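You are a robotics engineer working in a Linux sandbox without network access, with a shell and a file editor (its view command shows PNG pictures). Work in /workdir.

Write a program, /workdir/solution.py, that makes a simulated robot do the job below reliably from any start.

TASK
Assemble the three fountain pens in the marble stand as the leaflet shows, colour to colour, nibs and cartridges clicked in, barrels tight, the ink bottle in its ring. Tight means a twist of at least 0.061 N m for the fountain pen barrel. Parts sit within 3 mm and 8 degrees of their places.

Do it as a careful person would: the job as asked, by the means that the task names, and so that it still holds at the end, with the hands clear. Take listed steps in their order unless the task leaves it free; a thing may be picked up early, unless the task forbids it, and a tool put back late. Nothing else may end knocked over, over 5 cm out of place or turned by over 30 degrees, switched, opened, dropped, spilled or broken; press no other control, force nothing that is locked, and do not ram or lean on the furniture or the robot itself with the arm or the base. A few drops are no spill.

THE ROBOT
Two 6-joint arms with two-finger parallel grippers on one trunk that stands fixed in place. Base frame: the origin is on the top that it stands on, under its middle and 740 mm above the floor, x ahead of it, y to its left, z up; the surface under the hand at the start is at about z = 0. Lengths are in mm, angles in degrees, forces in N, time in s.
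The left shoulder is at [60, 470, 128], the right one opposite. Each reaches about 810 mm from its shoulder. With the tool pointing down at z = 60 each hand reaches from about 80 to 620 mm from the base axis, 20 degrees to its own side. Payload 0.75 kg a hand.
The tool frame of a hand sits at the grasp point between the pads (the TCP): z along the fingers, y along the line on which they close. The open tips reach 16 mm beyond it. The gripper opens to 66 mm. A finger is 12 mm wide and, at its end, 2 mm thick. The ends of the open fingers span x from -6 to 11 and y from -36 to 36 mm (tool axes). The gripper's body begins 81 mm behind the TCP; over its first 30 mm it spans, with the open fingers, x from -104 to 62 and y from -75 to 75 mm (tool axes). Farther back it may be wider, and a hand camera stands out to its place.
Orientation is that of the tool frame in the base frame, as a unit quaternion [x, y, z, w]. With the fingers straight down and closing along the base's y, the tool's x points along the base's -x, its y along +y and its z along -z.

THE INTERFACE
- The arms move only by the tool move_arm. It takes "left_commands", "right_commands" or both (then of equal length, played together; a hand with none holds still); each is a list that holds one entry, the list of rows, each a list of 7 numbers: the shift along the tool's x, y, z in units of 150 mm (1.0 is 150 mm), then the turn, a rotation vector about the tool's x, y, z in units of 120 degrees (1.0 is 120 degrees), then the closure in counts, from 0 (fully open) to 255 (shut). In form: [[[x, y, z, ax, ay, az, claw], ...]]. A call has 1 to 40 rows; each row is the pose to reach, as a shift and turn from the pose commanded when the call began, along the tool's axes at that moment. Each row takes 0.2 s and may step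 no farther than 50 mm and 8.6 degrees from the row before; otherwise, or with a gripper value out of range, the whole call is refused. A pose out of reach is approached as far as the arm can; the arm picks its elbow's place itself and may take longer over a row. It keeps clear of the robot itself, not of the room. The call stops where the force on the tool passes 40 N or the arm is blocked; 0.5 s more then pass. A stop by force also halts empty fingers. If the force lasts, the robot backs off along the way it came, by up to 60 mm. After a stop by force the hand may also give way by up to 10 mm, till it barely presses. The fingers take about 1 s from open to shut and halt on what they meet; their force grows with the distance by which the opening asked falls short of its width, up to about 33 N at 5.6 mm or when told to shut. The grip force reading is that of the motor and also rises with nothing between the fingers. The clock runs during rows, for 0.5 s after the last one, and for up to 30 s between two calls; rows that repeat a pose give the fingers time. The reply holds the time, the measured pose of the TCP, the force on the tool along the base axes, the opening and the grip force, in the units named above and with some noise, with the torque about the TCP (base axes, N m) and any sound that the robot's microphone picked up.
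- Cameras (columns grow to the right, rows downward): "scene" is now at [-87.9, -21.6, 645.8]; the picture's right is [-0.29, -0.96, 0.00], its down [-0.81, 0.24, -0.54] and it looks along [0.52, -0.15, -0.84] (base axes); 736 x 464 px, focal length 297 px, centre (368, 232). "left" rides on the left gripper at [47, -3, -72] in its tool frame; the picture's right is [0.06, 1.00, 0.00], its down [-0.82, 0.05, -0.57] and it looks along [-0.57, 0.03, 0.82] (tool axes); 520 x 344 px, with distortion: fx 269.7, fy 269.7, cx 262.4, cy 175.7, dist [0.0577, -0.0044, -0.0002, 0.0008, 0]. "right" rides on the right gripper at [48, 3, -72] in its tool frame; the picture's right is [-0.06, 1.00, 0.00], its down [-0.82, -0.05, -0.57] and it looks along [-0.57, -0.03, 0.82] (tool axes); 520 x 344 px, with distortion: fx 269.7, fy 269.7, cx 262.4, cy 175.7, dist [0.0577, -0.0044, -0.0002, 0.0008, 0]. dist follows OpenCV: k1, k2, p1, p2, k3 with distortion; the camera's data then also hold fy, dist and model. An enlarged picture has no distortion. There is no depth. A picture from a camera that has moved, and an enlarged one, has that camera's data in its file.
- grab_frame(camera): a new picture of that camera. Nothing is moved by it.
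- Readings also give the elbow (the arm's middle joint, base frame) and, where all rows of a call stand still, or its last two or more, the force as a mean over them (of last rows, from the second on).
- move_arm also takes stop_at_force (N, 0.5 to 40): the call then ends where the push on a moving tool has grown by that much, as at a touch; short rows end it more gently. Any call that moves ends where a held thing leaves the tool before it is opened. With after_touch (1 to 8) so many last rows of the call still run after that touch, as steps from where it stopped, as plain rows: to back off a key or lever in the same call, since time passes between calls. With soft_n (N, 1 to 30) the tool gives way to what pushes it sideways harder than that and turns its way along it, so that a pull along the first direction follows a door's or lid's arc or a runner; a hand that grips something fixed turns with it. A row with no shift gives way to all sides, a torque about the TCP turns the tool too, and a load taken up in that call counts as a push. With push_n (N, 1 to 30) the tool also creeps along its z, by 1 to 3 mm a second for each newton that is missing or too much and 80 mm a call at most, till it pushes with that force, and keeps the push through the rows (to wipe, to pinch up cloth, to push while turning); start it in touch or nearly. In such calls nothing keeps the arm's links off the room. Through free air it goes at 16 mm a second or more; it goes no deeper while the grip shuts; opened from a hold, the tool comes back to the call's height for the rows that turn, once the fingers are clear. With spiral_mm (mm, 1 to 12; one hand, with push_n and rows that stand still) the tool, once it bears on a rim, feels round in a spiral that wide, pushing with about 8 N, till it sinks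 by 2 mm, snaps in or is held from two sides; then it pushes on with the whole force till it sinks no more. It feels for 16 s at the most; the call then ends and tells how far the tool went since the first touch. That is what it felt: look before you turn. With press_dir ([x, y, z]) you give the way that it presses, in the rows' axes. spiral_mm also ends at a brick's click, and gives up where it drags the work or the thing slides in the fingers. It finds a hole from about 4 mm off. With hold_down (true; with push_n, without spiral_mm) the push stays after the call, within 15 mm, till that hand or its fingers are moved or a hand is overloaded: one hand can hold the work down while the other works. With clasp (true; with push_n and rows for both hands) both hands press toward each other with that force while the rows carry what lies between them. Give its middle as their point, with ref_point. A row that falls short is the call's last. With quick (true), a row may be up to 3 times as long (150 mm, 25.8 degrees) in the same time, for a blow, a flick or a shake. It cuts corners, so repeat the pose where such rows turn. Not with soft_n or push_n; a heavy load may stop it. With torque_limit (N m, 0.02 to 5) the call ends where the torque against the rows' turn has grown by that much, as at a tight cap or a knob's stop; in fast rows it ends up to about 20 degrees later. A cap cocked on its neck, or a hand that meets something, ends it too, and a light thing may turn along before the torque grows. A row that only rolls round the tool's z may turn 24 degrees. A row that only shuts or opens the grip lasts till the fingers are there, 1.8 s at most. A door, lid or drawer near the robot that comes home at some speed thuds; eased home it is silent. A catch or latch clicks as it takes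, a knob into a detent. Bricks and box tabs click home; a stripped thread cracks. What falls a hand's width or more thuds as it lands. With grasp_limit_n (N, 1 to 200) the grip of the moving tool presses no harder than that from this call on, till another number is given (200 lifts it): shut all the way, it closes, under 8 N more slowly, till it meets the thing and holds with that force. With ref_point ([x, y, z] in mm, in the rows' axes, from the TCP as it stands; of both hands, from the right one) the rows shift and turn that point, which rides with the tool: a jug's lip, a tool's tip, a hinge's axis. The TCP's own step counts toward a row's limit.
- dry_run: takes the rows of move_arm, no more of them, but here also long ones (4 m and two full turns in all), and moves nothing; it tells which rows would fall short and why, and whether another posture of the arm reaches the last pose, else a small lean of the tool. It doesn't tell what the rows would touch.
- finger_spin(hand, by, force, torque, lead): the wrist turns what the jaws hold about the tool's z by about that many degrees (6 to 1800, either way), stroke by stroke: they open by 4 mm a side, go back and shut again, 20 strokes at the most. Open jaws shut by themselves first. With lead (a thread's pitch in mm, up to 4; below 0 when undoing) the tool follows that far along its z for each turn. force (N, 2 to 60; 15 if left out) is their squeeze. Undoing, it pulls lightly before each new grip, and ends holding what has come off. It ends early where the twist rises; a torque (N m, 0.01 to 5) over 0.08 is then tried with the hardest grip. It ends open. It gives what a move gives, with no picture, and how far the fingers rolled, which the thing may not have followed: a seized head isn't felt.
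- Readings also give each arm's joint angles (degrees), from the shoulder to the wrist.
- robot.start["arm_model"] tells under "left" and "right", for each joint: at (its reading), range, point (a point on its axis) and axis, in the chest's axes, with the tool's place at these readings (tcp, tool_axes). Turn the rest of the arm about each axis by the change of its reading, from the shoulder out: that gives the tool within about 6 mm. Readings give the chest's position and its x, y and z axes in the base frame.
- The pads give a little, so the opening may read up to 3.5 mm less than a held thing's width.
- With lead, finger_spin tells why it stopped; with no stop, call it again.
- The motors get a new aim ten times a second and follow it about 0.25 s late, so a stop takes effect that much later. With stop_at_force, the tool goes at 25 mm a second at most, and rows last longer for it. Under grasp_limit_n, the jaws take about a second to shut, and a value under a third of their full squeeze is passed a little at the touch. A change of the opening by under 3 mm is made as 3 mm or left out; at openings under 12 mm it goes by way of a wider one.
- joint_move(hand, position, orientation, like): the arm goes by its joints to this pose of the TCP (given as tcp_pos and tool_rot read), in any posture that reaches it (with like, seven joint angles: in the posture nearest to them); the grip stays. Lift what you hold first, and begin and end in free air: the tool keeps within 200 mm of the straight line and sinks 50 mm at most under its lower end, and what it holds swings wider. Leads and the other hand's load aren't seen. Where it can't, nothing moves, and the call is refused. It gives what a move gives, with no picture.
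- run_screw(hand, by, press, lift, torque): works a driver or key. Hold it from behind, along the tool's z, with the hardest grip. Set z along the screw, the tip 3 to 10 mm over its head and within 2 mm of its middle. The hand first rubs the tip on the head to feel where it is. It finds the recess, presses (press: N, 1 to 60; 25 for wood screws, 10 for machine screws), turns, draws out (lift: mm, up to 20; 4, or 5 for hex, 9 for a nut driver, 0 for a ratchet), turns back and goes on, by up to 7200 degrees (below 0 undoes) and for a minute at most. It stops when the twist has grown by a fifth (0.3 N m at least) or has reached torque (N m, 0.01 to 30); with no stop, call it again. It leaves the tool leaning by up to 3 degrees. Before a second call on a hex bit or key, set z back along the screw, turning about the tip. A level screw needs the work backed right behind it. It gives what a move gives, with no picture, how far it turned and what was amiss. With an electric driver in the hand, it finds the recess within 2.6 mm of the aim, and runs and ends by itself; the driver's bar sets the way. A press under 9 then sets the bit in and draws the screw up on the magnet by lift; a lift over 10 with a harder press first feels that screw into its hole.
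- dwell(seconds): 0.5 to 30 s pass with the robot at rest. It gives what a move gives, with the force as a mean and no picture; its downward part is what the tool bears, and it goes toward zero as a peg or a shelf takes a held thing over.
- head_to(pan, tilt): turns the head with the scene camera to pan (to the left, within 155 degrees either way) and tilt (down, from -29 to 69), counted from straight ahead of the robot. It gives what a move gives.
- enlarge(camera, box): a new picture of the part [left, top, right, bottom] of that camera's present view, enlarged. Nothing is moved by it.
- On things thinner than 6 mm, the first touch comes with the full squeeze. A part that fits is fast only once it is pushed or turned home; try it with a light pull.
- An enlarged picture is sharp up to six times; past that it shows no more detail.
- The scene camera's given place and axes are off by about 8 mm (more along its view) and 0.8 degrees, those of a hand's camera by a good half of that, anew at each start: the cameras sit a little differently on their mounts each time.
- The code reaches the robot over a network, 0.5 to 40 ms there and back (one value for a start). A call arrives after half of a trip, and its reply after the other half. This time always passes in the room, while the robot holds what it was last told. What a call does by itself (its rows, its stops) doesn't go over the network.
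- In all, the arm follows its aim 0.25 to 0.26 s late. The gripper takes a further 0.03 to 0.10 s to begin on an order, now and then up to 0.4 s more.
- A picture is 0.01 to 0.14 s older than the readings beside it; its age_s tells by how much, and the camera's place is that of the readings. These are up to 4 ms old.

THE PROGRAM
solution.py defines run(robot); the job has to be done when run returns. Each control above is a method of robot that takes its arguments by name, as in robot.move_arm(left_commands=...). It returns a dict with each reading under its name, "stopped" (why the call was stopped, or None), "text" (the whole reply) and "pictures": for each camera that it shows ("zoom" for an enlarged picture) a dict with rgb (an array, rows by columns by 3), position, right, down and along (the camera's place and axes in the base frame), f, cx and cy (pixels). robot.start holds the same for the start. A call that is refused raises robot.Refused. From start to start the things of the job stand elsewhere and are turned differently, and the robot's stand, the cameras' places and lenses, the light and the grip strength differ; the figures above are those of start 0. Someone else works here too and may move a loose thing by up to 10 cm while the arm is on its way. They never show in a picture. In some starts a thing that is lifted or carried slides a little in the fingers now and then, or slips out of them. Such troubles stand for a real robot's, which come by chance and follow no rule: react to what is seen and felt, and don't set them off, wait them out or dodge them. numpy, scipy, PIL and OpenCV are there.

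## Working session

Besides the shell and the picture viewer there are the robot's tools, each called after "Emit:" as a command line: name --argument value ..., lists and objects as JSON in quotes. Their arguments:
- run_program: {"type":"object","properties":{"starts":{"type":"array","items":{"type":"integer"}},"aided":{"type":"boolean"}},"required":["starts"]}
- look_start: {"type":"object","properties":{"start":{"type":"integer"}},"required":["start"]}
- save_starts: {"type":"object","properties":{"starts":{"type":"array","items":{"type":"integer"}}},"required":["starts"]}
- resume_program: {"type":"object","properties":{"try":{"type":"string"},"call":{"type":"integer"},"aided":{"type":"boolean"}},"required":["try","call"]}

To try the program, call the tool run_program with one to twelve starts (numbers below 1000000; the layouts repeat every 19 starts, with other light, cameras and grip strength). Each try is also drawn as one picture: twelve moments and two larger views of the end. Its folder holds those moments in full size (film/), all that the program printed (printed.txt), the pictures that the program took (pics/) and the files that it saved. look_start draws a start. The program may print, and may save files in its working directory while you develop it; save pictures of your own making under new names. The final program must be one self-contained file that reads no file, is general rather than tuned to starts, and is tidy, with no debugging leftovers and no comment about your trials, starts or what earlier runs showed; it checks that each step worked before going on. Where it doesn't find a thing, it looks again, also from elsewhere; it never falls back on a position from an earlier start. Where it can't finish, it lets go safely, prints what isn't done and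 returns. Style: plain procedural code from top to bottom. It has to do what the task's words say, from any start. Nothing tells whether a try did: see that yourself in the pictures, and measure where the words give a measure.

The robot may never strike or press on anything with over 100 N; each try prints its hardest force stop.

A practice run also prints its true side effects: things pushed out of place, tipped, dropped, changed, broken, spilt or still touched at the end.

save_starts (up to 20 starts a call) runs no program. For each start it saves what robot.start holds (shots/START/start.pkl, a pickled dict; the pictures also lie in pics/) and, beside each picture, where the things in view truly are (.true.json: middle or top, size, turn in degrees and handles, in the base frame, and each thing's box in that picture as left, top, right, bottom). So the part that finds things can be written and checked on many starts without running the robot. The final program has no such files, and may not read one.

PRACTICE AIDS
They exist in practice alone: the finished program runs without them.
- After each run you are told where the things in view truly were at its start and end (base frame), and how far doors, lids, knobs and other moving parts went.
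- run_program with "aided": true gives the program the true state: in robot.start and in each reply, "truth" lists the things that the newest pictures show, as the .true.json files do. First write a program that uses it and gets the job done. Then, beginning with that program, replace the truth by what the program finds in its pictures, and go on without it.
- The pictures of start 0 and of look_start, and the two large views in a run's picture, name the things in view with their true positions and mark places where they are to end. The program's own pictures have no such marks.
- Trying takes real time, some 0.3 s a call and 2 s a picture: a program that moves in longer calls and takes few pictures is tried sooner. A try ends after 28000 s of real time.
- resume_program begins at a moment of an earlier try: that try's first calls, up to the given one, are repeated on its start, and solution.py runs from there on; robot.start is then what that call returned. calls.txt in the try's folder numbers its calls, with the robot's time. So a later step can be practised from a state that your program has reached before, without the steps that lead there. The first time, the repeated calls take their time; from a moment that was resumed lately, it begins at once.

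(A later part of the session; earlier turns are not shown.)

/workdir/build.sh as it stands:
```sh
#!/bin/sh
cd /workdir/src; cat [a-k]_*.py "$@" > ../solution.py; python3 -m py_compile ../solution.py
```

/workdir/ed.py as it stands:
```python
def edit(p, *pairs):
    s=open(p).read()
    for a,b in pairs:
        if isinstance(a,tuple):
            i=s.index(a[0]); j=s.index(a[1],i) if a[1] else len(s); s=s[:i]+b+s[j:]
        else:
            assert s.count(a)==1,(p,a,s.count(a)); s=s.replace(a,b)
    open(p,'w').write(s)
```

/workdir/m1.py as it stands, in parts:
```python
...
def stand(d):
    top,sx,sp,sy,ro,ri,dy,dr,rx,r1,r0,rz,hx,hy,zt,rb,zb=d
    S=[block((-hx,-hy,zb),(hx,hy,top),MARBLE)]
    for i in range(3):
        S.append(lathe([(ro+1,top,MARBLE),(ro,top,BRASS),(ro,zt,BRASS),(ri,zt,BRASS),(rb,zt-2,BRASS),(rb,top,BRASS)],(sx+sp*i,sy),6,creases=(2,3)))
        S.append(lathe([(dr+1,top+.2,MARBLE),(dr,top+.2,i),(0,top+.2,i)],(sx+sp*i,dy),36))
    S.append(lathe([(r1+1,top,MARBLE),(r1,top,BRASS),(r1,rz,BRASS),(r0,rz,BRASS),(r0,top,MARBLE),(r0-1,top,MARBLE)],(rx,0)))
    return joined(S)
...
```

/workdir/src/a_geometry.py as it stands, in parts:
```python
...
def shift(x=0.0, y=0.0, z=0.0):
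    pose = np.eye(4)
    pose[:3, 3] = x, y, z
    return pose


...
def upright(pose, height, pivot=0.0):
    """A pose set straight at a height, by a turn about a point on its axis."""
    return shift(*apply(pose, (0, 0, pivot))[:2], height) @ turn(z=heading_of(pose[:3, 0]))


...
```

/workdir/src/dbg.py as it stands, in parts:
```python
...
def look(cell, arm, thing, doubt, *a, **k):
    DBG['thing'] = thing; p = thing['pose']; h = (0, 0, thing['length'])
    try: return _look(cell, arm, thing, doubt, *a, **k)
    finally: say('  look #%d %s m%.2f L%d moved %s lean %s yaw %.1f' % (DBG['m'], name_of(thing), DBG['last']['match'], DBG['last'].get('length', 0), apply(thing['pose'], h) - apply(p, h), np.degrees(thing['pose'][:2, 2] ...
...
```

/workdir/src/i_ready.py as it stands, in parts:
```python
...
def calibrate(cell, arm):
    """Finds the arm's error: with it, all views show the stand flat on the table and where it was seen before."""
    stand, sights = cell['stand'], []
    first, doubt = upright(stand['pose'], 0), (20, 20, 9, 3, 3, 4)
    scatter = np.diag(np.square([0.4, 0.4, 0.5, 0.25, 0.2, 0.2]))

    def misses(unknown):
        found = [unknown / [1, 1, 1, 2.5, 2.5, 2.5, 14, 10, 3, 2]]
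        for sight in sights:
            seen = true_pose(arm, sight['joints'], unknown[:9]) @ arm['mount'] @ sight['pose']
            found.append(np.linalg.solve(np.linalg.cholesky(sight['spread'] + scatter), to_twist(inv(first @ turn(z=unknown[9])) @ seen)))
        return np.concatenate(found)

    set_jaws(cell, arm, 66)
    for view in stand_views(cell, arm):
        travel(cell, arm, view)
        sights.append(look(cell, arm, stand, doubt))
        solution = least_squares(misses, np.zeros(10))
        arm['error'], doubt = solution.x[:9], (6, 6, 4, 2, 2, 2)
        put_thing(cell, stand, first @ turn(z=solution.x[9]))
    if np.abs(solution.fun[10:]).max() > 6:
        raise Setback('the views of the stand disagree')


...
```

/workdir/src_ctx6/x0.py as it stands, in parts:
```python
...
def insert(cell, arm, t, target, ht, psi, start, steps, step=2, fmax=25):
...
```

```bash
cd /workdir; cat /tmp/bash_jobs.1000/b1b4bf5a6975/stdout; cut -c1-190 runs/033_start35/trace.txt | grep -v stroke | head -90
```

```text
('d10x', 't') 6 6 6 5 5 5 5 5 7 7 9 9 8 8 7 7 8 8 8 8 7 6 6 6 8 8 8 7 7 7 8 8 9 9 9 9 5 6 4 4 7 7 8 8 6 6 7 7
('d10x', 0) ok ok ok ok ok ok ok ok ok ok ok ok
('d10x', 25) ok ok ok ok ok ok ok ok ok ok ok ok
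('d10x', 40) 0.54/13 ok ok ok ok ok ok ok ok ok ok ok
('d10x', 50) ok ok ok ok ok ok ok ok ok ok ok ok
('d14', 't') 1 1 1 1 1 1 1 1 1 1 2 2 2 2 1 2 2 2 2 2 1 1 1 2 1 2 2 2 2 1 1 2 2 2 2 2 1 1 1 1 1 1 1 2 1 1 1 1
('d14', 0) ok ok ok ok ok ok ok ok ok ok ok ok
('d14', 25) ok ok ok ok ok 0.56/52 ok ok ok ok ok ok
('d14', 40) 0.48/16 ok ok 0.50/51 ok ok 0.60/52 ok ok ok 0.24/12 0.47/26
('d14', 50) 0.51/50 ok ok 0.44/52 0.40/54 0.56/52 ok 0.84/52 0.53/52 0.57/52 0.56/52 0.68/52
('d14x', 't') 3 4 3 3 3 3 3 3 4 4 5 6 5 5 5 5 5 5 5 5 5 4 4 4 4 5 4 5 5 4 4 5 5 6 5 5 3 4 3 2 5 5 4 5 3 4 4 4
('d14x', 0) ok ok ok ok ok ok ok ok ok ok ok ok
('d14x', 25) ok ok ok ok ok ok ok ok ok ok ok ok
('d14x', 40) ok ok ok ok ok ok ok ok ok ok 0.56/52 ok
('d14x', 50) ok ok ok ok ok ok ok ok ok ok ok ok
[0] saved red_barrel
[0] === red barrel t=650 real 0
[0]   plan_grasp right around 120 tilt -30 cost 2.4
[5]   look #1 red barrel m0.97 L99 moved [ 0.2 -0.3 -3.1] lean [ 0.5 -0.7] yaw 0.0 est-true [-5.  -0.1 -3.6] tilt 0
[5]   plan_grasp right around 120 tilt -30 cost 2.3
[9]   look #2 red barrel m0.95 L98 moved [-0.2  0.9 -0.7] lean [ 0.3 -0.6] yaw -0.0 est-true [-5.1  0.7 -4.2] tilt 0
[15]   creep left -0.0: -1.2,0.7,-2 -0.9,0.4,-1 0.1,0.3,-0 0.1,0.4,-0 -0.0,-0.3,-0
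[17]   side_view off [-26.   0.   4.] worth 184
[19]   look #3 red cap m0.78 L199 moved [0.3 0.  0.8] lean [0.7 0.2] yaw -0.3 est-true [-7.1 -0.6  0.8] tilt 0
[20]   load #4 m0.98 tip moved [-0.2 -0.4 -0.9] turn [ 0.3  0.3 -0.3] est-true [-4.3 -1.1 -0.6] tilt 1
[36]   creep left 13.4: 2.0,-0.3,-0 1.3,-0.3,-0 -0.1,-0.2,-1 -0.1,-0.3,-1 0.3,0.2,0 0.5,0.3,0 0.3,0.8,0 -0.4,-1.5,1 -0.4,-1.0,-1 -2.3,2.2,1 -0.7,-0.1,-0 1.0,0.0,-0 -0.2,0.0,-1 -2.1,-2.3,-4 -
[37]   lower [ 1.7 -0.4  2.4 -0.   0.   0.3] F [-0.3 -9.   1.2] w 14.6 g 33
[41]   look #5 red barrel m0.97 L181 moved [ 1.7  2.5 -0.5] lean [ 0.4 -0.5] yaw 0.0 est-true [-4.7 -0.  -0.9] tilt 0
[46]   look #6 red barrel m0.85 L126 moved [-2.2 -2.4  0.8] lean [0.  0.2] yaw -0.1 est-true [-6.9 -2.6 -0.1] tilt 0
[50]   look #7 red barrel m0.84 L135 moved [-0.  -0.4 -0.2] lean [0.  0.2] yaw -0.1 est-true [-6.9 -3.  -0.3] tilt 0
[56]   creep left 0.7: 0.5,0.3,-1 0.5,0.1,0 0.4,0.2,-1 -0.8,-0.3,0 -0.7,-0.4,-1
[110]   look #8 red barrel m0.92 L127 moved [ 2.   2.6 -3.1] lean [0.1 0.5] yaw -0.1 est-true [-5.  -1.6 -0.4] tilt 0
[110] saved blue_barrel
[110] === blue barrel t=874 real 103
[110]   plan_grasp right around 0 tilt -15 cost 1.5
[117]   look #9 blue barrel m0.83 L101 moved [-0.4 -1.   0.8] lean [-0.4 -0.2] yaw -0.0 est-true [-4.6 -0.1 -3.5] tilt 0
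[117]   plan_grasp right around 0 tilt -15 cost 1.0
[121]   look #10 blue barrel m0.88 L107 moved [ 0.1  0.3 -0.2] lean [-0.5 -0.1] yaw 0.0 est-true [-4.5  0.3 -3.7] tilt 0
[127]   creep left -0.5: -0.5,-1.0,-1 0.2,0.2,-0 -0.0,-0.8,-0 -0.3,0.8,-0 -0.4,0.6,0
[129]   side_view off [0. 0. 4.] worth 205
[131]   look #11 blue cap m0.87 L242 moved [-0.3 -0.6  0.6] lean [ 0.5 -0.3] yaw -0.5 est-true [-7.3 -0.4  0.6] tilt 0
[132]   load #12 m0.96 tip moved [-0.8  1.1  0. ] turn [-1.2  0.1  0.6] est-true [-5.5 -1.  -0.9] tilt 1
[148]   creep left 13.3: -0.4,-0.2,-1 0.1,-0.7,-1 -0.4,0.3,2 -0.2,0.3,1 0.8,0.1,-1 0.8,-0.3,-1 0.6,-0.6,-1 0.8,0.2,0 -0.2,0.8,1 -1.6,-1.1,-2 -1.2,0.3,1 -0.5,0.4,1 0.5,-0.8,-1 -1.1,-1.8,-4 -2
[149]   lower [-1.9 -0.5  2.7  0.1 -0.3  0.1] F [ -1.6 -11.9  -0.8] w 14.6 g 33
[153]   look #13 blue barrel m0.94 L162 moved [ 2.3  1.3 -0.3] lean [ 0.3 -0.6] yaw 0.9 est-true [-5.8 -0.8 -0.3] tilt 0
[158]   look #14 blue barrel m0.88 L127 moved [-2.2 -1.9  1.4] lean [ 0.1 -0.4] yaw -0.0 est-true [-8.  -2.4  1.1] tilt 0
[162]   look #15 blue barrel m0.94 L135 moved [ 0.  -0.5 -0.9] lean [ 0.1 -0.4] yaw -0.1 est-true [-8.  -2.9  0.2] tilt 0
[168]   creep left 0.4: 0.0,0.0,0 -0.2,0.9,-1 -0.2,-0.3,-0 -0.1,-0.1,-1 -0.0,-0.1,-0
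[221]   look #16 blue barrel m0.83 L126 moved [ 1.7  3.1 -3.4] lean [0.1 0.5] yaw -0.1 est-true [-6.3 -0.4 -0.2] tilt 0
[221] saved yellow_barrel
[221] === yellow barrel t=1094 real 196
[221]   plan_grasp right around 0 tilt 0 cost 0.5
[227]   look #17 yellow barrel m0.90 L82 moved [-1.8 -0.9  2.3] lean [-0.2 -0.2] yaw -0.0 est-true [-5.5  0.5 -1.4] tilt 0
[227]   plan_grasp right around 0 tilt 0 cost 0.0
[231]   look #18 yellow barrel m0.88 L86 moved [-0.  -0.1 -0.3] lean [-0.3 -0.2] yaw -0.0 est-true [-5.5  0.4 -1.7] tilt 0
[237]   creep left 0.4: -0.7,-0.6,-1 -0.7,-0.7,-1 0.9,0.2,0 0.6,-0.0,-0 -0.1,-0.9,-0
[239]   side_view off [-16.   0.   4.] worth 208
[241]   look #19 yellow cap m0.89 L228 moved [ 0.2 -0.9  0.6] lean [ 0.  -0.3] yaw -0.3 est-true [-5.6 -0.7  0.6] tilt 0
[242]   load #20 m0.86 tip moved [-0.6 -0.8 -0.8] turn [ 0.8 -0.   0. ] est-true [-5.5 -1.5  0.1] tilt 0
[260]   creep left 6.0: 0.2,-1.1,-1 0.2,0.3,1 0.2,-0.3,-1 0.3,-0.3,-0 0.3,-0.1,0 -0.6,0.3,1 -0.5,0.8,-1 -0.4,-0.1,-3 -0.6,-0.7,0 0.2,0.4,1 0.2,-0.2,1 0.1,-0.2,-1 -0.1,-0.1,-2 -0.0,-0.0,1 0.3
[260]   lower [-3.7  0.4  3.   0.7  1.2  0.1] F [ 1.   9.8 18.3] w 14.4 g 33
[264]   look #21 yellow barrel m0.86 L133 moved [ 1.8 -0.8  1.1] lean [ 0.3 -0.4] yaw 0.1 est-true [-5.4  0.1  1.5] tilt 0
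[268]   look #22 yellow barrel m0.81 L130 moved [ 1.1 -1.  -0.8] lean [ 0.2 -0.4] yaw -0.1 est-true [-4.4 -0.7  0.7] tilt 0
[272]   look #23 yellow barrel m0.79 L137 moved [0.1 0.4 0. ] lean [ 0.3 -0.2] yaw 0.0 est-true [-4.4 -0.5  0.7] tilt 0
[278]   creep left -0.3: -0.2,-0.2,-1 -0.3,-0.5,-1 0.0,0.1,1 -0.4,-0.3,-1 -0.1,-0.2,0
[333]   look #24 yellow barrel m0.85 L132 moved [-2.  -0.6 -2.8] lean [ 0.5 -0.4] yaw -0.1 est-true [-6.5 -0.9  1. ] tilt 0
[333] saved bottle
[333] === bottle t=1309 real 315
[333]   plan_grasp right around 0 tilt -30 cost 2.2
[337]   look #25 bottle m0.95 L284 moved [ 3.1  3.6 -1.9] lean [ 0.3 -0.3] yaw -0.0 est-true [-5.4  1.  -2.4] tilt 0
[337]   plan_grasp right around 0 tilt -30 cost 2.2
[341]   look #26 bottle m0.94 L282 moved [-0.   0.1 -0.1] lean [ 0.3 -0.3] yaw 0.0 est-true [-5.5  1.1 -2.5] tilt 0
[347]   creep left 1.1: 0.6,0.4,0 1.2,0.7,0 0.1,-0.1,-0 0.1,-0.5,1 -0.9,-1.9,-2
[349]   side_view off [-26.   0.   4.] worth 190
[350]    STOP: stopped in row 6 (right hand): the held thing left the tool; the commanded pose is now the [233.4, 474.7, 327.5] [314.3, -56.0, 172.4]
[350] PRINT bottle: the right arm stopped: stopped in row 6 (right hand): the held thing left the tool; the commanded pose is now the measured one
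[357] saved again_357
[364]   sightings 4s 1.48 [ 373.  -112.5   26.5] up | 0.29 [-106.9 -418.5   26.5] up |
[364]   truth
[369]   look #27 bottle m0.93 L275 moved [ 3.   3.2 -1.9] lean [0.1 0.1] yaw 0.0 est-true [-5.   0.7 -2.4] tilt 0
[369]   plan_grasp right around 300 tilt -30 cost 2.3
[374]   look #28 bottle m0.97 L285 moved [-0.4  0.1  0.4] lean [ 0.1 -0.4] yaw 0.0 est-true [-5.5  1.  -2. ] tilt 0
[374]   plan_grasp right around 300 tilt -30 cost 2.3
[378]   look #29 bottle m0.96 L280 moved [ 0.  -0.2  0.1] lean [ 0.1 -0.4] yaw 0.0 est-true [-5.4  0.9 -1.9] tilt 0
[384]   creep left -2.4: 0.8,-1.2,-1 0.7,-0.0,2 -0.0,0.2,-1 -0.4,-1.7,-2 0.4,0.1,3
[386]   side_view off [-26.   0.   4.] worth 196
[389]   look #30 stand m0.94 L300 moved [-0.6  0.8  0.1] lean [ 1.2 -0.6] yaw 0.5 est-true [-7.1 -0.9  0.1] tilt 0
[390]   load #31 m0.89 tip moved [-0.7 -0.3  3.7] turn [ 0.3 -0.1 -0.3] est-true [-5.7 -0.2  1.1] tilt 1
[399]   creep left 3.1: 0.9,0.5,-1 -0.1,-1.0,-1 -0.5,-0.5,-0 -0.6,-0.1,0 -0.6,-0.3,-0 -0.4,0.1,-0 -0.1,-0.2,-0 0.0,-1.5,-3
[399]   lower [ 1.4 -0.6  0.1 -0.2 -0.4  0.3] F [ 0.3 -3.8 10.3] w 25.4 g 33
[403]   look #32 bottle m0.94 L223 moved [-0.6  0.2 -0.2] lean [ 0.7 -0.3] yaw 0.0 est-true [-5.3  0.1 -0.4] tilt 0
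[406] PRINT The three pens and the bottle are in the stand.
[406] saved end
[406] end real 379
```

```bash
cd /workdir; cat > tmp/e.py <<'E'
import sys; sys.path.insert(0,'/workdir')
from ed import edit
edit('src/i_ready.py',
("""    first, doubt = upright(stand['pose'], 0), (20, 20, 9, 3, 3, 4)
""","""    first = upright(stand['pose'], 0)
    doubt, guesses = (14, 14, 9, 3, 3, 4), [first @ shift(x=-30), first @ shift(x=30)]
"""),
("""        sights.append(look(cell, arm, stand, doubt))
""","""        sights.append(look(cell, arm, stand, doubt, guesses))
"""),
("""        arm['error'], doubt = solution.x[:9], (6, 6, 4, 2, 2, 2)
""","""        arm['error'], doubt, guesses = solution.x[:9], (6, 6, 4, 2, 2, 2), ()
"""))
E
python3 tmp/e.py; ./build.sh dbg.py; echo runs/030_start51/cell_yellow_nib.pkl > resume.txt
```

```text
(no output)
```

Emit:
resume_program --try "runs/030_start51" --call 281 --aided true

```text
start 51: the program ran to its end; ended at 1448 s after 520 calls; force stops 0; side effects: none; picture: runs/034_start51/film.png
truly, at the start (base frame, mm): marble pen stand middle [28.0, -204.0, 24.0], turned -81.0 degrees; fountain pen cap middle [505.0, 180.0, 29.0], turned 24.0 degrees; fountain pen cap middle [281.0, -127.0, 29.0], turned -62.0 degrees; fountain pen cap middle [255.0, 25.0, 29.0], turned -19.0 degrees; ink bottle middle [269.0, -39.0, 27.0], turned 45.0 degrees; nib section middle [267.0, 175.0, 44.0], turned 77.0 degrees; ink cartridge middle [269.0, -318.0, 37.0], turned 103.0 degrees; fountain pen barrel middle [314.0, -261.0, 57.0], turned 103.0 degrees; nib section middle [287.0, 263.0, 44.0], turned 77.0 degrees; ink cartridge middle [258.0, -274.0, 37.0], turned 103.0 degrees; fountain pen barrel middle [324.0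, -305.0, 57.0], turned 103.0 degrees; nib section middle [277.0, 219.0, 44.0], turned 77.0 degrees; ink cartridge middle [248.0, -230.0, 37.0], turned 103.0 degrees; fountain pen barrel middle [303.0, -217.0, 57.0], turned 103.0 degrees; letter block middle [313.0, 515.0, 21.0], turned -90.0 degrees; thumb nut middle [405.0, 540.0, 7.0], turned 90.0 degrees
truly, at the end (base frame, mm): marble pen stand middle [28.0, -204.0, 24.0], turned -81.0 degrees; fountain pen cap middle [21.0, -124.0, 53.0], turned -82.0 degrees; fountain pen cap middle [30.0, -176.0, 53.0], turned -84.0 degrees; fountain pen cap middle [38.0, -227.0, 53.0], turned 41.0 degrees; ink bottle middle [41.0, -285.0, 51.0], turned 114.0 degrees; fountain pen barrel middle [21.0, -124.0, 131.0], turned 7.0 degrees; fountain pen barrel middle [30.0, -176.0, 131.0], turned 82.0 degrees; fountain pen barrel middle [38.0, -227.0, 131.0], turned -20.0 degrees; letter block middle [247.0, 465.0, 21.0], turned -90.0 degrees; letter block middle [247.0, 515.0, 21.0], turned -90.0 degrees; letter block middle [313.0, 515.0, 21.0], turned -90.0 degrees; blue type tray middle [280.0, 490.0, 6.0], turned -90.0 degrees; thumb nut middle [405.0, 540.0, 7.0], turned 90.0 degrees; cartridge holder middle [287.0, -270.0, 16.0], turned -76.0 degrees; nib holder middle [248.0, 226.0, 27.0], turned -102.0 degrees; header stamp block middle [265.0, 720.0, 32.0], turned -90.0 degrees
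The three pens and the bottle are in the stand.
```

```bash
cd /workdir; ./build.sh; cp -r src src_ctx7; wc solution.py
```

```text
 1653 10810 81752 solution.py
```

Emit:
run_program --starts '[57,58,59,60,61,62,63,64,65,66,67,68]' --aided false

```text
start 57: the program ran to its end; ended at 1513 s after 802 calls; force stops 0; side effects: none; picture: runs/035_start57/film.png
truly, at the start (base frame, mm): marble pen stand middle [226.0, -106.0, 24.0], turned 169.0 degrees; fountain pen cap middle [418.0, 46.0, 29.0], turned -61.0 degrees; fountain pen cap middle [136.0, 99.0, 29.0], turned -67.0 degrees; fountain pen cap middle [102.0, 194.0, 29.0], turned -6.0 degrees; ink bottle middle [392.0, -366.0, 27.0], turned -49.0 degrees; nib section middle [404.0, 182.0, 44.0], turned 109.0 degrees; ink cartridge middle [119.0, -323.0, 37.0], turned 105.0 degrees; fountain pen barrel middle [163.0, -265.0, 57.0], turned 105.0 degrees; nib section middle [374.0, 266.0, 44.0], turned 109.0 degrees; ink cartridge middle [108.0, -279.0, 37.0], turned 105.0 degrees; fountain pen barrel middle [174.0, -308.0, 57.0], turned 105.0 degrees; nib section middle [389.0, 224.0, 44.0], turned 109.0 degrees; ink cartridge middle [96.0, -236.0, 37.0], turned 105.0 degrees; fountain pen barrel middle [151.0, -221.0, 57.0], turned 105.0 degrees; nib holder middle [361.0, 214.0, 27.0], turned -71.0 degrees; fountain pen leaflet middle [581.0, -112.0, 133.0], turned -87.0 degrees
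truly, at the end (base frame, mm): marble pen stand middle [226.0, -106.0, 24.0], turned 169.0 degrees; fountain pen cap middle [304.0, -126.0, 53.0], turned -135.0 degrees; fountain pen cap middle [253.0, -117.0, 53.0], turned 106.0 degrees; fountain pen cap middle [202.0, -107.0, 53.0], turned -133.0 degrees; ink bottle middle [145.0, -91.0, 51.0], turned -150.0 degrees; fountain pen barrel middle [304.0, -126.0, 131.0], turned 105.0 degrees; nib section middle [253.0, -117.0, 72.0], turned -39.0 degrees; fountain pen barrel middle [253.0, -117.0, 131.0], turned -90.0 degrees; fountain pen barrel middle [202.0, -107.0, 131.0], turned -16.0 degrees; letter block middle [247.0, 465.0, 21.0], turned -90.0 degrees; letter block middle [247.0, 515.0, 21.0], turned -90.0 degrees; letter block middle [313.0, 515.0, 21.0], turned -90.0 degrees; blue type tray middle [280.0, 490.0, 6.0], turned -90.0 degrees; thumb nut middle [405.0, 540.0, 7.0], turned 90.0 degrees; cartridge holder middle [136.0, -271.0, 16.0], turned -76.0 degrees; header stamp block middle [265.0, 720.0, 32.0], turned -90.0 degrees
red nib: it does not sit in the fingers as it did
The three pens and the bottle are in the stand.

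start 58: the program ran to its end; ended at 1450 s after 797 calls; force stops 0; side effects: none; picture: runs/035_start58/film.png
truly, at the start (base frame, mm): marble pen stand middle [294.0, -30.0, 24.0], turned -89.0 degrees; fountain pen cap middle [152.0, 173.0, 29.0], turned -117.0 degrees; fountain pen cap middle [168.0, -119.0, 29.0], turned -53.0 degrees; fountain pen cap middle [83.0, 0.0, 29.0], turned 92.0 degrees; ink bottle middle [430.0, -2.0, 27.0], turned -28.0 degrees; nib section middle [323.0, 185.0, 44.0], turned 80.0 degrees; ink cartridge middle [86.0, -274.0, 37.0], turned 85.0 degrees; fountain pen barrel middle [147.0, -235.0, 57.0], turned 85.0 degrees; nib section middle [339.0, 274.0, 44.0], turned 80.0 degrees; ink cartridge middle [90.0, -229.0, 37.0], turned 85.0 degrees; fountain pen barrel middle [143.0, -280.0, 57.0], turned 85.0 degrees; nib section middle [331.0, 229.0, 44.0], turned 80.0 degrees; ink cartridge middle [94.0, -185.0, 37.0], turned 85.0 degrees; fountain pen barrel middle [151.0, -190.0, 57.0], turned 85.0 degrees; letter block middle [313.0, 515.0, 21.0], turned -90.0 degrees; thumb nut middle [405.0, 540.0, 7.0], turned 90.0 degrees
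truly, at the end (base frame, mm): marble pen stand middle [294.0, -30.0, 24.0], turned -89.0 degrees; fountain pen cap middle [298.0, 50.0, 53.0], turned 147.0 degrees; fountain pen cap middle [299.0, -2.0, 53.0], turned -154.0 degrees; fountain pen cap middle [300.0, -54.0, 53.0], turned 27.0 degrees; ink bottle middle [296.0, -111.0, 51.0], turned 10.0 degrees; fountain pen barrel middle [298.0, 50.0, 131.0], turned -158.0 degrees; fountain pen barrel middle [299.0, -2.0, 131.0], turned -3.0 degrees; fountain pen barrel middle [300.0, -54.0, 131.0], turned 52.0 degrees; letter block middle [247.0, 465.0, 21.0], turned -90.0 degrees; letter block middle [247.0, 515.0, 21.0], turned -90.0 degrees; letter block middle [313.0, 515.0, 21.0], turned -90.0 degrees; blue type tray middle [280.0, 490.0, 6.0], turned -90.0 degrees; thumb nut middle [405.0, 540.0, 7.0], turned 90.0 degrees; header stamp block middle [265.0, 720.0, 32.0], turned -90.0 degrees; cartridge holder middle [120.0, -233.0, 16.0], turned -95.0 degrees; nib holder middle [301.0, 235.0, 27.0], turned -100.0 degrees
bottle: the fingers did not close on it
The three pens and the bottle are in the stand.

start 59: the program ran to its end; ended at 1402 s after 764 calls; force stops 0; side effects: none; picture: runs/035_start59/film.png
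truly, at the start (base frame, mm): marble pen stand middle [157.0, -54.0, 24.0], turned -90.0 degrees; fountain pen cap middle [306.0, 256.0, 29.0], turned 126.0 degrees; fountain pen cap middle [262.0, 6.0, 29.0], turned 84.0 degrees; fountain pen cap middle [305.0, -33.0, 29.0], turned -174.0 degrees; ink bottle middle [342.0, -93.0, 27.0], turned -5.0 degrees; nib section middle [298.0, 91.0, 44.0], turned 84.0 degrees; fountain pen barrel middle [208.0, -282.0, 57.0], turned 113.0 degrees; nib section middle [308.0, 181.0, 44.0], turned 84.0 degrees; fountain pen barrel middle [225.0, -323.0, 57.0], turned 113.0 degrees; nib section middle [303.0, 136.0, 44.0], turned 84.0 degrees; fountain pen barrel middle [191.0, -240.0, 57.0], turned 113.0 degrees; letter block middle [313.0, 515.0, 21.0], turned -90.0 degrees; thumb nut middle [405.0, 540.0, 7.0], turned 90.0 degrees; blue type tray middle [280.0, 490.0, 6.0], turned -90.0 degrees; letter block middle [247.0, 465.0, 21.0], turned -90.0 degrees; letter block middle [247.0, 515.0, 21.0], turned -90.0 degrees
truly, at the end (base frame, mm): marble pen stand middle [157.0, -54.0, 24.0], turned -90.0 degrees; fountain pen cap middle [163.0, 26.0, 53.0], turned 29.0 degrees; fountain pen cap middle [163.0, -26.0, 53.0], turned 26.0 degrees; fountain pen cap middle [163.0, -78.0, 53.0], turned 89.0 degrees; ink bottle middle [158.0, -135.0, 51.0], turned 103.0 degrees; fountain pen barrel middle [163.0, 26.0, 131.0], turned -179.0 degrees; fountain pen barrel middle [163.0, -26.0, 131.0], turned 18.0 degrees; fountain pen barrel middle [163.0, -78.0, 131.0], turned 22.0 degrees; letter block middle [247.0, 465.0, 21.0], turned -90.0 degrees; letter block middle [247.0, 515.0, 21.0], turned -90.0 degrees; letter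 block middle [313.0, 515.0, 21.0], turned -90.0 degrees; blue type tray middle [280.0, 490.0, 6.0], turned -90.0 degrees; thumb nut middle [405.0, 540.0, 7.0], turned 90.0 degrees; cartridge holder middle [183.0, -292.0, 16.0], turned -68.0 degrees; header stamp block middle [265.0, 720.0, 32.0], turned -90.0 degrees; clamp frame middle [370.0, 720.0, 18.0], turned -90.0 degrees
The three pens and the bottle are in the stand.

start 60: the program ran to its end; ended at 1421 s after 778 calls; force stops 0; side effects: none; picture: runs/035_start60/film.png
truly, at the start (base frame, mm): marble pen stand middle [317.0, -51.0, 24.0], turned 116.0 degrees; fountain pen cap middle [126.0, -17.0, 29.0], turned 93.0 degrees; fountain pen cap middle [107.0, -77.0, 29.0], turned -153.0 degrees; fountain pen cap middle [197.0, 18.0, 29.0], turned -129.0 degrees; ink bottle middle [363.0, -310.0, 27.0], turned 50.0 degrees; nib section middle [183.0, 155.0, 44.0], turned 96.0 degrees; ink cartridge middle [225.0, -310.0, 37.0], turned 90.0 degrees; fountain pen barrel middle [282.0, -265.0, 57.0], turned 90.0 degrees; nib section middle [174.0, 245.0, 44.0], turned 96.0 degrees; ink cartridge middle [225.0, -265.0, 37.0], turned 90.0 degrees; fountain pen barrel middle [282.0, -310.0, 57.0], turned 90.0 degrees; nib section middle [179.0, 200.0, 44.0], turned 96.0 degrees; ink cartridge middle [225.0, -220.0, 37.0], turned 90.0 degrees; fountain pen barrel middle [282.0, -220.0, 57.0], turned 90.0 degrees; letter block middle [313.0, 515.0, 21.0], turned -90.0 degrees; thumb nut middle [405.0, 540.0, 7.0], turned 90.0 degrees
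truly, at the end (base frame, mm): marble pen stand middle [317.0, -51.0, 24.0], turned 116.0 degrees; fountain pen cap middle [346.0, -126.0, 53.0], turned -128.0 degrees; fountain pen cap middle [324.0, -79.0, 53.0], turned -9.0 degrees; fountain pen cap middle [301.0, -32.0, 53.0], turned -9.0 degrees; ink bottle middle [281.0, 23.0, 51.0], turned -45.0 degrees; nib section middle [346.0, -126.0, 72.0], turned -2.0 degrees; fountain pen barrel middle [346.0, -126.0, 131.0], turned -159.0 degrees; fountain pen barrel middle [324.0, -79.0, 131.0], turned -160.0 degrees; fountain pen barrel middle [301.0, -32.0, 131.0], turned 140.0 degrees; letter block middle [247.0, 465.0, 21.0], turned -90.0 degrees; letter block middle [247.0, 515.0, 21.0], turned -90.0 degrees; letter block middle [313.0, 515.0, 21.0], turned -90.0 degrees; blue type tray middle [280.0, 490.0, 6.0], turned -90.0 degrees; thumb nut middle [405.0, 540.0, 7.0], turned 90.0 degrees; cartridge holder middle [254.0, -265.0, 16.0], turned -90.0 degrees; header stamp block middle [265.0, 720.0, 32.0], turned -90.0 degrees
The three pens and the bottle are in the stand.

start 61: the program ran to its end; ended at 1372 s after 771 calls; force stops 0; side effects: none; picture: runs/035_start61/film.png
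truly, at the start (base frame, mm): marble pen stand middle [249.0, -50.0, 24.0], turned -76.0 degrees; fountain pen cap middle [420.0, 187.0, 29.0], turned 98.0 degrees; fountain pen cap middle [374.0, -113.0, 29.0], turned 140.0 degrees; fountain pen cap middle [327.0, 163.0, 29.0], turned -118.0 degrees; ink bottle middle [82.0, -39.0, 27.0], turned -5.0 degrees; nib section middle [184.0, 138.0, 44.0], turned 85.0 degrees; ink cartridge middle [266.0, -309.0, 37.0], turned 74.0 degrees; fountain pen barrel middle [333.0, -281.0, 57.0], turned 74.0 degrees; nib section middle [193.0, 228.0, 44.0], turned 85.0 degrees; ink cartridge middle [278.0, -265.0, 37.0], turned 74.0 degrees; fountain pen barrel middle [321.0, -324.0, 57.0], turned 74.0 degrees; nib section middle [188.0, 183.0, 44.0], turned 85.0 degrees; ink cartridge middle [290.0, -222.0, 37.0], turned 74.0 degrees; fountain pen barrel middle [345.0, -238.0, 57.0], turned 74.0 degrees; nib holder middle [159.0, 186.0, 27.0], turned -95.0 degrees; fountain pen leaflet middle [570.0, -110.0, 133.0], turned -89.0 degrees
truly, at the end (base frame, mm): marble pen stand middle [249.0, -50.0, 24.0], turned -76.0 degrees; fountain pen cap middle [236.0, 29.0, 53.0], turned -20.0 degrees; fountain pen cap middle [248.0, -22.0, 53.0], turned 44.0 degrees; fountain pen cap middle [261.0, -72.0, 53.0], turned 159.0 degrees; ink bottle middle [269.0, -130.0, 51.0], turned -36.0 degrees; fountain pen barrel middle [236.0, 29.0, 131.0], turned 30.0 degrees; fountain pen barrel middle [248.0, -22.0, 131.0], turned -2.0 degrees; fountain pen barrel middle [261.0, -72.0, 131.0], turned -2.0 degrees; letter block middle [247.0, 465.0, 21.0], turned -90.0 degrees; letter block middle [247.0, 515.0, 21.0], turned -90.0 degrees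; letter block middle [313.0, 515.0, 21.0], turned -90.0 degrees; blue type tray middle [280.0, 490.0, 6.0], turned -90.0 degrees; thumb nut middle [405.0, 540.0, 7.0], turned 90.0 degrees; cartridge holder middle [307.0, -274.0, 16.0], turned -106.0 degrees; header stamp block middle [265.0, 720.0, 32.0], turned -90.0 degrees; nib holder middle [159.0, 186.0, 27.0], turned -95.0 degrees
The three pens and the bottle are in the stand.

start 62: the program ran to its end; ended at 1590 s after 904 calls; force stops 0; side effects: none; picture: runs/035_start62/film.png
truly, at the start (base frame, mm): marble pen stand middle [302.0, -43.0, 24.0], turned 148.0 degrees; fountain pen cap middle [107.0, -26.0, 29.0], turned -50.0 degrees; fountain pen cap middle [131.0, 69.0, 29.0], turned 30.0 degrees; fountain pen cap middle [387.0, 142.0, 29.0], turned -58.0 degrees; ink bottle middle [318.0, -198.0, 27.0], turned 5.0 degrees; nib section middle [283.0, 127.0, 44.0], turned 96.0 degrees; ink cartridge middle [141.0, -322.0, 37.0], turned 98.0 degrees; fountain pen barrel middle [191.0, -269.0, 57.0], turned 98.0 degrees; nib section middle [273.0, 216.0, 44.0], turned 96.0 degrees; fountain pen barrel middle [198.0, -314.0, 57.0], turned 98.0 degrees; nib section middle [278.0, 171.0, 44.0], turned 96.0 degrees; fountain pen barrel middle [184.0, -225.0, 57.0], turned 98.0 degrees; letter block middle [313.0, 515.0, 21.0], turned -90.0 degrees; thumb nut middle [405.0, 540.0, 7.0], turned 90.0 degrees; blue type tray middle [280.0, 490.0, 6.0], turned -90.0 degrees; letter block middle [247.0, 465.0, 21.0], turned -90.0 degrees
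truly, at the end (base frame, mm): marble pen stand middle [302.0, -43.0, 24.0], turned 148.0 degrees; fountain pen cap middle [367.0, -90.0, 53.0], turned 88.0 degrees; fountain pen cap middle [323.0, -63.0, 53.0], turned 144.0 degrees; fountain pen cap middle [279.0, -36.0, 53.0], turned -95.0 degrees; ink bottle middle [232.0, 1.0, 51.0], turned 16.0 degrees; fountain pen barrel middle [367.0, -90.0, 131.0], turned -124.0 degrees; fountain pen barrel middle [323.0, -63.0, 131.0], turned -116.0 degrees; fountain pen barrel middle [279.0, -36.0, 131.0], turned 64.0 degrees; letter block middle [247.0, 465.0, 21.0], turned -90.0 degrees; letter block middle [247.0, 515.0, 21.0], turned -90.0 degrees; letter block middle [313.0, 515.0, 21.0], turned -90.0 degrees; blue type tray middle [280.0, 490.0, 6.0], turned -90.0 degrees; thumb nut middle [405.0, 540.0, 7.0], turned 90.0 degrees; cartridge holder middle [164.0, -273.0, 16.0], turned -82.0 degrees; header stamp block middle [265.0, 720.0, 32.0], turned -90.0 degrees; clamp frame middle [370.0, 720.0, 18.0], turned -90.0 degrees
yellow barrel: the right arm stopped: stopped in row 3 (right hand): the held thing left the tool; the commanded pose is now the measured one
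yellow barrel: the right arm stopped: stopped in row 3 (right hand): the held thing left the tool; the commanded pose is now the measured one
yellow barrel: the right arm stopped: stopped in row 3 (right hand): the held thing left the tool; the commanded pose is now the measured one
yellow barrel: the right arm stopped: stopped in row 3 (right hand): the held thing left the tool; the commanded pose is now the measured one
bottle: the bottle is not where it was
The three pens and the bottle are in the stand.

start 63: the program ran to its end; ended at 1453 s after 797 calls; force stops 0; side effects: none; picture: runs/035_start63/film.png
truly, at the start (base frame, mm): marble pen stand middle [320.0, -11.0, 24.0], turned 26.0 degrees; fountain pen cap middle [93.0, -14.0, 29.0], turned 170.0 degrees; fountain pen cap middle [167.0, 142.0, 29.0], turned 51.0 degrees; fountain pen cap middle [104.0, 174.0, 29.0], turned 157.0 degrees; ink bottle middle [216.0, -159.0, 27.0], turned -53.0 degrees; nib section middle [363.0, 172.0, 44.0], turned 70.0 degrees; ink cartridge middle [224.0, -359.0, 37.0], turned 100.0 degrees; fountain pen barrel middle [272.0, -305.0, 57.0], turned 100.0 degrees; nib section middle [393.0, 256.0, 44.0], turned 70.0 degrees; ink cartridge middle [216.0, -315.0, 37.0], turned 100.0 degrees; fountain pen barrel middle [280.0, -350.0, 57.0], turned 100.0 degrees; nib section middle [378.0, 214.0, 44.0], turned 70.0 degrees; ink cartridge middle [209.0, -271.0, 37.0], turned 100.0 degrees; fountain pen barrel middle [265.0, -261.0, 57.0], turned 100.0 degrees; letter block middle [313.0, 515.0, 21.0], turned -90.0 degrees; thumb nut middle [405.0, 540.0, 7.0], turned 90.0 degrees
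truly, at the end (base frame, mm): marble pen stand middle [320.0, -11.0, 24.0], turned 26.0 degrees; fountain pen cap middle [246.0, -41.0, 53.0], turned -157.0 degrees; fountain pen cap middle [292.0, -18.0, 53.0], turned 83.0 degrees; fountain pen cap middle [339.0, 5.0, 53.0], turned -159.0 degrees; ink bottle middle [394.0, 25.0, 51.0], turned -116.0 degrees; fountain pen barrel middle [246.0, -41.0, 131.0], turned 123.0 degrees; fountain pen barrel middle [292.0, -18.0, 131.0], turned -57.0 degrees; fountain pen barrel middle [339.0, 5.0, 131.0], turned 46.0 degrees; letter block middle [247.0, 465.0, 21.0], turned -90.0 degrees; letter block middle [247.0, 515.0, 21.0], turned -90.0 degrees; letter block middle [313.0, 515.0, 21.0], turned -90.0 degrees; blue type tray middle [280.0, 490.0, 6.0], turned -90.0 degrees; cartridge holder middle [246.0, -310.0, 16.0], turned -80.0 degrees; thumb nut middle [405.0, 540.0, 7.0], turned 90.0 degrees; header stamp block middle [265.0, 720.0, 32.0], turned -90.0 degrees; clamp frame middle [370.0, 720.0, 18.0], turned -90.0 degrees
The three pens and the bottle are in the stand.

start 64: the program ran to its end; ended at 1380 s after 770 calls; force stops 0; side effects: none; picture: runs/035_start64/film.png
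truly, at the start (base frame, mm): marble pen stand middle [250.0, 0.0, 24.0], turned -100.0 degrees; fountain pen cap middle [361.0, 302.0, 29.0], turned -108.0 degrees; fountain pen cap middle [338.0, 5.0, 29.0], turned -27.0 degrees; fountain pen cap middle [349.0, 174.0, 29.0], turned -178.0 degrees; ink bottle middle [364.0, -107.0, 27.0], turned -169.0 degrees; nib section middle [254.0, 198.0, 44.0], turned 74.0 degrees; ink cartridge middle [241.0, -276.0, 37.0], turned 84.0 degrees; fountain pen barrel middle [302.0, -238.0, 57.0], turned 84.0 degrees; nib section middle [278.0, 284.0, 44.0], turned 74.0 degrees; ink cartridge middle [245.0, -231.0, 37.0], turned 84.0 degrees; fountain pen barrel middle [297.0, -282.0, 57.0], turned 84.0 degrees; nib section middle [266.0, 241.0, 44.0], turned 74.0 degrees; ink cartridge middle [250.0, -187.0, 37.0], turned 84.0 degrees; fountain pen barrel middle [307.0, -193.0, 57.0], turned 84.0 degrees; fountain pen leaflet middle [586.0, 26.0, 133.0], turned -89.0 degrees; nib holder middle [237.0, 249.0, 27.0], turned -106.0 degrees
truly, at the end (base frame, mm): marble pen stand middle [250.0, 0.0, 24.0], turned -100.0 degrees; fountain pen cap middle [269.0, 78.0, 53.0], turned 136.0 degrees; fountain pen cap middle [260.0, 27.0, 53.0], turned -100.0 degrees; fountain pen cap middle [252.0, -25.0, 53.0], turned 77.0 degrees; ink bottle middle [236.0, -80.0, 51.0], turned -163.0 degrees; fountain pen barrel middle [269.0, 78.0, 131.0], turned -24.0 degrees; fountain pen barrel middle [260.0, 27.0, 131.0], turned 44.0 degrees; fountain pen barrel middle [252.0, -25.0, 131.0], turned 11.0 degrees; letter block middle [247.0, 515.0, 21.0], turned -90.0 degrees; letter block middle [247.0, 565.0, 21.0], turned -90.0 degrees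; letter block middle [313.0, 565.0, 21.0], turned -90.0 degrees; blue type tray middle [280.0, 540.0, 6.0], turned -90.0 degrees; thumb nut middle [405.0, 590.0, 7.0], turned 90.0 degrees; nib holder middle [238.0, 248.0, 27.0], turned -106.0 degrees; cartridge holder middle [275.0, -235.0, 16.0], turned -96.0 degrees; header stamp block middle [265.0, 770.0, 32.0], turned -90.0 degrees
The three pens and the bottle are in the stand.

start 65: the program ran to its end; ended at 1444 s after 786 calls; force stops 0; side effects: none; picture: runs/035_start65/film.png
truly, at the start (base frame, mm): marble pen stand middle [200.0, 41.0, 24.0], turned -175.0 degrees; fountain pen cap middle [156.0, -115.0, 29.0], turned 96.0 degrees; fountain pen cap middle [330.0, 142.0, 29.0], turned 47.0 degrees; fountain pen cap middle [254.0, -96.0, 29.0], turned 135.0 degrees; ink bottle middle [384.0, -103.0, 27.0], turned 16.0 degrees; nib section middle [257.0, 152.0, 44.0], turned 99.0 degrees; ink cartridge middle [328.0, -289.0, 37.0], turned 125.0 degrees; fountain pen barrel middle [348.0, -220.0, 57.0], turned 125.0 degrees; nib section middle [243.0, 241.0, 44.0], turned 99.0 degrees; ink cartridge middle [302.0, -252.0, 37.0], turned 125.0 degrees; fountain pen barrel middle [374.0, -256.0, 57.0], turned 125.0 degrees; nib section middle [250.0, 196.0, 44.0], turned 99.0 degrees; ink cartridge middle [276.0, -216.0, 37.0], turned 125.0 degrees; fountain pen barrel middle [322.0, -183.0, 57.0], turned 125.0 degrees; nib holder middle [220.0, 192.0, 27.0], turned -81.0 degrees; cartridge holder middle [326.0, -235.0, 16.0], turned -55.0 degrees
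truly, at the end (base frame, mm): marble pen stand middle [200.0, 41.0, 24.0], turned -175.0 degrees; fountain pen cap middle [228.0, 38.0, 53.0], turned -119.0 degrees; fountain pen cap middle [176.0, 33.0, 53.0], turned -55.0 degrees; ink bottle middle [117.0, 34.0, 51.0], turned 21.0 degrees; nib section middle [280.0, 42.0, 72.0], turned -82.0 degrees; fountain pen barrel middle [280.0, 42.0, 131.0], turned 67.0 degrees; fountain pen barrel middle [228.0, 38.0, 131.0], turned 137.0 degrees; ink cartridge middle [176.0, 33.0, 111.0], turned -49.0 degrees; fountain pen barrel middle [176.0, 33.0, 131.0], turned -9.0 degrees; letter block middle [247.0, 465.0, 21.0], turned -90.0 degrees; letter block middle [247.0, 515.0, 21.0], turned -90.0 degrees; letter block middle [313.0, 515.0, 21.0], turned -90.0 degrees; blue type tray middle [280.0, 490.0, 6.0], turned -90.0 degrees; thumb nut middle [405.0, 540.0, 7.0], turned 90.0 degrees; header stamp block middle [265.0, 720.0, 32.0], turned -90.0 degrees; cartridge holder middle [326.0, -235.0, 16.0], turned -55.0 degrees
The three pens and the bottle are in the stand.

start 66: the program ran to its end; ended at 1392 s after 811 calls; force stops 0; side effects: none; picture: runs/035_start66/film.png
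truly, at the start (base frame, mm): marble pen stand middle [308.0, -1.0, 24.0], turned -179.0 degrees; fountain pen cap middle [416.0, 278.0, 29.0], turned 144.0 degrees; fountain pen cap middle [394.0, -100.0, 29.0], turned -80.0 degrees; fountain pen cap middle [366.0, 73.0, 29.0], turned -4.0 degrees; ink bottle middle [129.0, -71.0, 27.0], turned 171.0 degrees; nib section middle [189.0, 159.0, 44.0], turned 110.0 degrees; ink cartridge middle [282.0, -235.0, 37.0], turned 106.0 degrees; fountain pen barrel middle [324.0, -177.0, 57.0], turned 106.0 degrees; nib section middle [159.0, 243.0, 44.0], turned 110.0 degrees; ink cartridge middle [269.0, -192.0, 37.0], turned 106.0 degrees; fountain pen barrel middle [336.0, -220.0, 57.0], turned 106.0 degrees; nib section middle [174.0, 201.0, 44.0], turned 110.0 degrees; ink cartridge middle [257.0, -149.0, 37.0], turned 106.0 degrees; fountain pen barrel middle [312.0, -133.0, 57.0], turned 106.0 degrees; cartridge holder middle [298.0, -184.0, 16.0], turned -74.0 degrees; nib holder middle [146.0, 191.0, 27.0], turned -70.0 degrees
truly, at the end (base frame, mm): marble pen stand middle [308.0, -1.0, 24.0], turned -179.0 degrees; fountain pen cap middle [284.0, -7.0, 53.0], turned 178.0 degrees; ink bottle middle [226.0, -2.0, 51.0], turned 38.0 degrees; fountain pen barrel middle [388.0, -5.0, 131.0], turned 76.0 degrees; ink cartridge middle [336.0, -6.0, 112.0], turned -62.0 degrees; fountain pen barrel middle [336.0, -6.0, 131.0], turned 121.0 degrees; ink cartridge middle [284.0, -7.0, 111.0], turned -22.0 degrees; fountain pen barrel middle [284.0, -7.0, 131.0], turned -45.0 degrees; letter block middle [247.0, 465.0, 21.0], turned -90.0 degrees; letter block middle [247.0, 515.0, 21.0], turned -90.0 degrees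; letter block middle [313.0, 515.0, 21.0], turned -90.0 degrees; blue type tray middle [280.0, 490.0, 6.0], turned -90.0 degrees; thumb nut middle [405.0, 540.0, 7.0], turned 90.0 degrees; header stamp block middle [265.0, 720.0, 32.0], turned -90.0 degrees; clamp frame middle [370.0, 720.0, 18.0], turned -90.0 degrees; nib holder middle [146.0, 191.0, 27.0], turned -70.0 degrees
The three pens and the bottle are in the stand.

start 67: the program ran to its end; ended at 1429 s after 818 calls; force stops 0; side effects: none; picture: runs/035_start67/film.png
truly, at the start (base frame, mm): marble pen stand middle [310.0, -4.0, 24.0], turned -2.0 degrees; fountain pen cap middle [347.0, 164.0, 29.0], turned 56.0 degrees; fountain pen cap middle [176.0, -79.0, 29.0], turned -22.0 degrees; fountain pen cap middle [251.0, -132.0, 29.0], turned 53.0 degrees; ink bottle middle [311.0, -398.0, 27.0], turned 84.0 degrees; nib section middle [227.0, 165.0, 44.0], turned 76.0 degrees; ink cartridge middle [332.0, -214.0, 37.0], turned 76.0 degrees; fountain pen barrel middle [398.0, -184.0, 57.0], turned 76.0 degrees; nib section middle [249.0, 252.0, 44.0], turned 76.0 degrees; ink cartridge middle [343.0, -170.0, 37.0], turned 76.0 degrees; fountain pen barrel middle [387.0, -228.0, 57.0], turned 76.0 degrees; nib section middle [238.0, 209.0, 44.0], turned 76.0 degrees; ink cartridge middle [353.0, -127.0, 37.0], turned 76.0 degrees; fountain pen barrel middle [409.0, -140.0, 57.0], turned 76.0 degrees; nib holder middle [209.0, 216.0, 27.0], turned -104.0 degrees; cartridge holder middle [372.0, -178.0, 16.0], turned -104.0 degrees
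truly, at the end (base frame, mm): marble pen stand middle [310.0, -4.0, 24.0], turned -2.0 degrees; fountain pen cap middle [230.0, 5.0, 53.0], turned 58.0 degrees; fountain pen cap middle [282.0, 3.0, 53.0], turned -7.0 degrees; fountain pen cap middle [334.0, 1.0, 53.0], turned -6.0 degrees; ink bottle middle [392.0, -7.0, 51.0], turned -111.0 degrees; fountain pen barrel middle [230.0, 5.0, 131.0], turned -30.0 degrees; ink cartridge middle [282.0, 3.0, 111.0], turned 70.0 degrees; fountain pen barrel middle [282.0, 3.0, 131.0], turned -20.0 degrees; nib section middle [334.0, 1.0, 72.0], turned 12.0 degrees; ink cartridge middle [334.0, 1.0, 111.0], turned 71.0 degrees; fountain pen barrel middle [334.0, 1.0, 131.0], turned 101.0 degrees; letter block middle [247.0, 465.0, 21.0], turned -90.0 degrees; letter block middle [247.0, 515.0, 21.0], turned -90.0 degrees; letter block middle [313.0, 515.0, 21.0], turned -90.0 degrees; blue type tray middle [280.0, 490.0, 6.0], turned -90.0 degrees; thumb nut middle [405.0, 540.0, 7.0], turned 90.0 degrees
bottle: the bottle is not where it was
The three pens and the bottle are in the stand.

start 68: the program ran to its end; ended at 1433 s after 800 calls; force stops 0; side effects: none; picture: runs/035_start68/film.png
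truly, at the start (base frame, mm): marble pen stand middle [256.0, -27.0, 24.0], turned 174.0 degrees; fountain pen cap middle [220.0, -150.0, 29.0], turned -180.0 degrees; fountain pen cap middle [65.0, 97.0, 29.0], turned -160.0 degrees; fountain pen cap middle [368.0, -133.0, 29.0], turned -156.0 degrees; ink bottle middle [366.0, 149.0, 27.0], turned 146.0 degrees; nib section middle [245.0, 92.0, 44.0], turned 70.0 degrees; ink cartridge middle [206.0, -399.0, 37.0], turned 80.0 degrees; fountain pen barrel middle [270.0, -365.0, 57.0], turned 80.0 degrees; nib section middle [275.0, 177.0, 44.0], turned 70.0 degrees; ink cartridge middle [214.0, -355.0, 37.0], turned 80.0 degrees; fountain pen barrel middle [262.0, -409.0, 57.0], turned 80.0 degrees; nib section middle [260.0, 135.0, 44.0], turned 70.0 degrees; ink cartridge middle [222.0, -311.0, 37.0], turned 80.0 degrees; fountain pen barrel middle [278.0, -321.0, 57.0], turned 80.0 degrees; thumb nut middle [405.0, 490.0, 7.0], turned 90.0 degrees; letter block middle [313.0, 465.0, 21.0], turned -90.0 degrees
truly, at the end (base frame, mm): marble pen stand middle [256.0, -27.0, 24.0], turned 174.0 degrees; fountain pen cap middle [231.0, -30.0, 53.0], turned -10.0 degrees; ink bottle middle [175.0, -20.0, 51.0], turned -79.0 degrees; fountain pen barrel middle [335.0, -41.0, 131.0], turned -121.0 degrees; fountain pen barrel middle [283.0, -35.0, 131.0], turned -93.0 degrees; fountain pen barrel middle [231.0, -30.0, 131.0], turned -103.0 degrees; letter block middle [247.0, 465.0, 21.0], turned -90.0 degrees; letter block middle [247.0, 415.0, 21.0], turned -90.0 degrees; letter block middle [313.0, 465.0, 21.0], turned -90.0 degrees; blue type tray middle [280.0, 440.0, 6.0], turned -90.0 degrees; cartridge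 holder middle [243.0, -360.0, 16.0], turned -100.0 degrees; thumb nut middle [405.0, 490.0, 7.0], turned 90.0 degrees; header stamp block middle [265.0, 670.0, 32.0], turned -90.0 degrees; clamp frame middle [370.0, 670.0, 18.0], turned -90.0 degrees; frame rest middle [370.0, 670.0, 7.0], turned -90.0 degrees; nib holder middle [232.0, 145.0, 27.0], turned -110.0 degrees
bottle: the bottle is not where it was
The three pens and the bottle are in the stand.
```

```bash
cd /workdir; ls runs/035_start62 runs/035_start62/film; ls runs/035_start62/pics | wc -l; head -3 runs/035_start62/calls.txt | cut -c1-250; grep -n "left the tool" runs/035_start62/calls.txt | cut -c1-250
```

```text
runs/035_start62:
calls.txt
film
film.png
pics
printed.txt
solution.py

runs/035_start62/film:
00_0s.png
01_64s.png
02_115s.png
03_169s.png
04_247s.png
05_393s.png
06_538s.png
07_822s.png
08_965s.png
09_1128s.png
10_1391s.png
11_1590s.png
284
1 3.4 s move_arm
2 4.2 s joint_move
3 6.1 s move_arm
```

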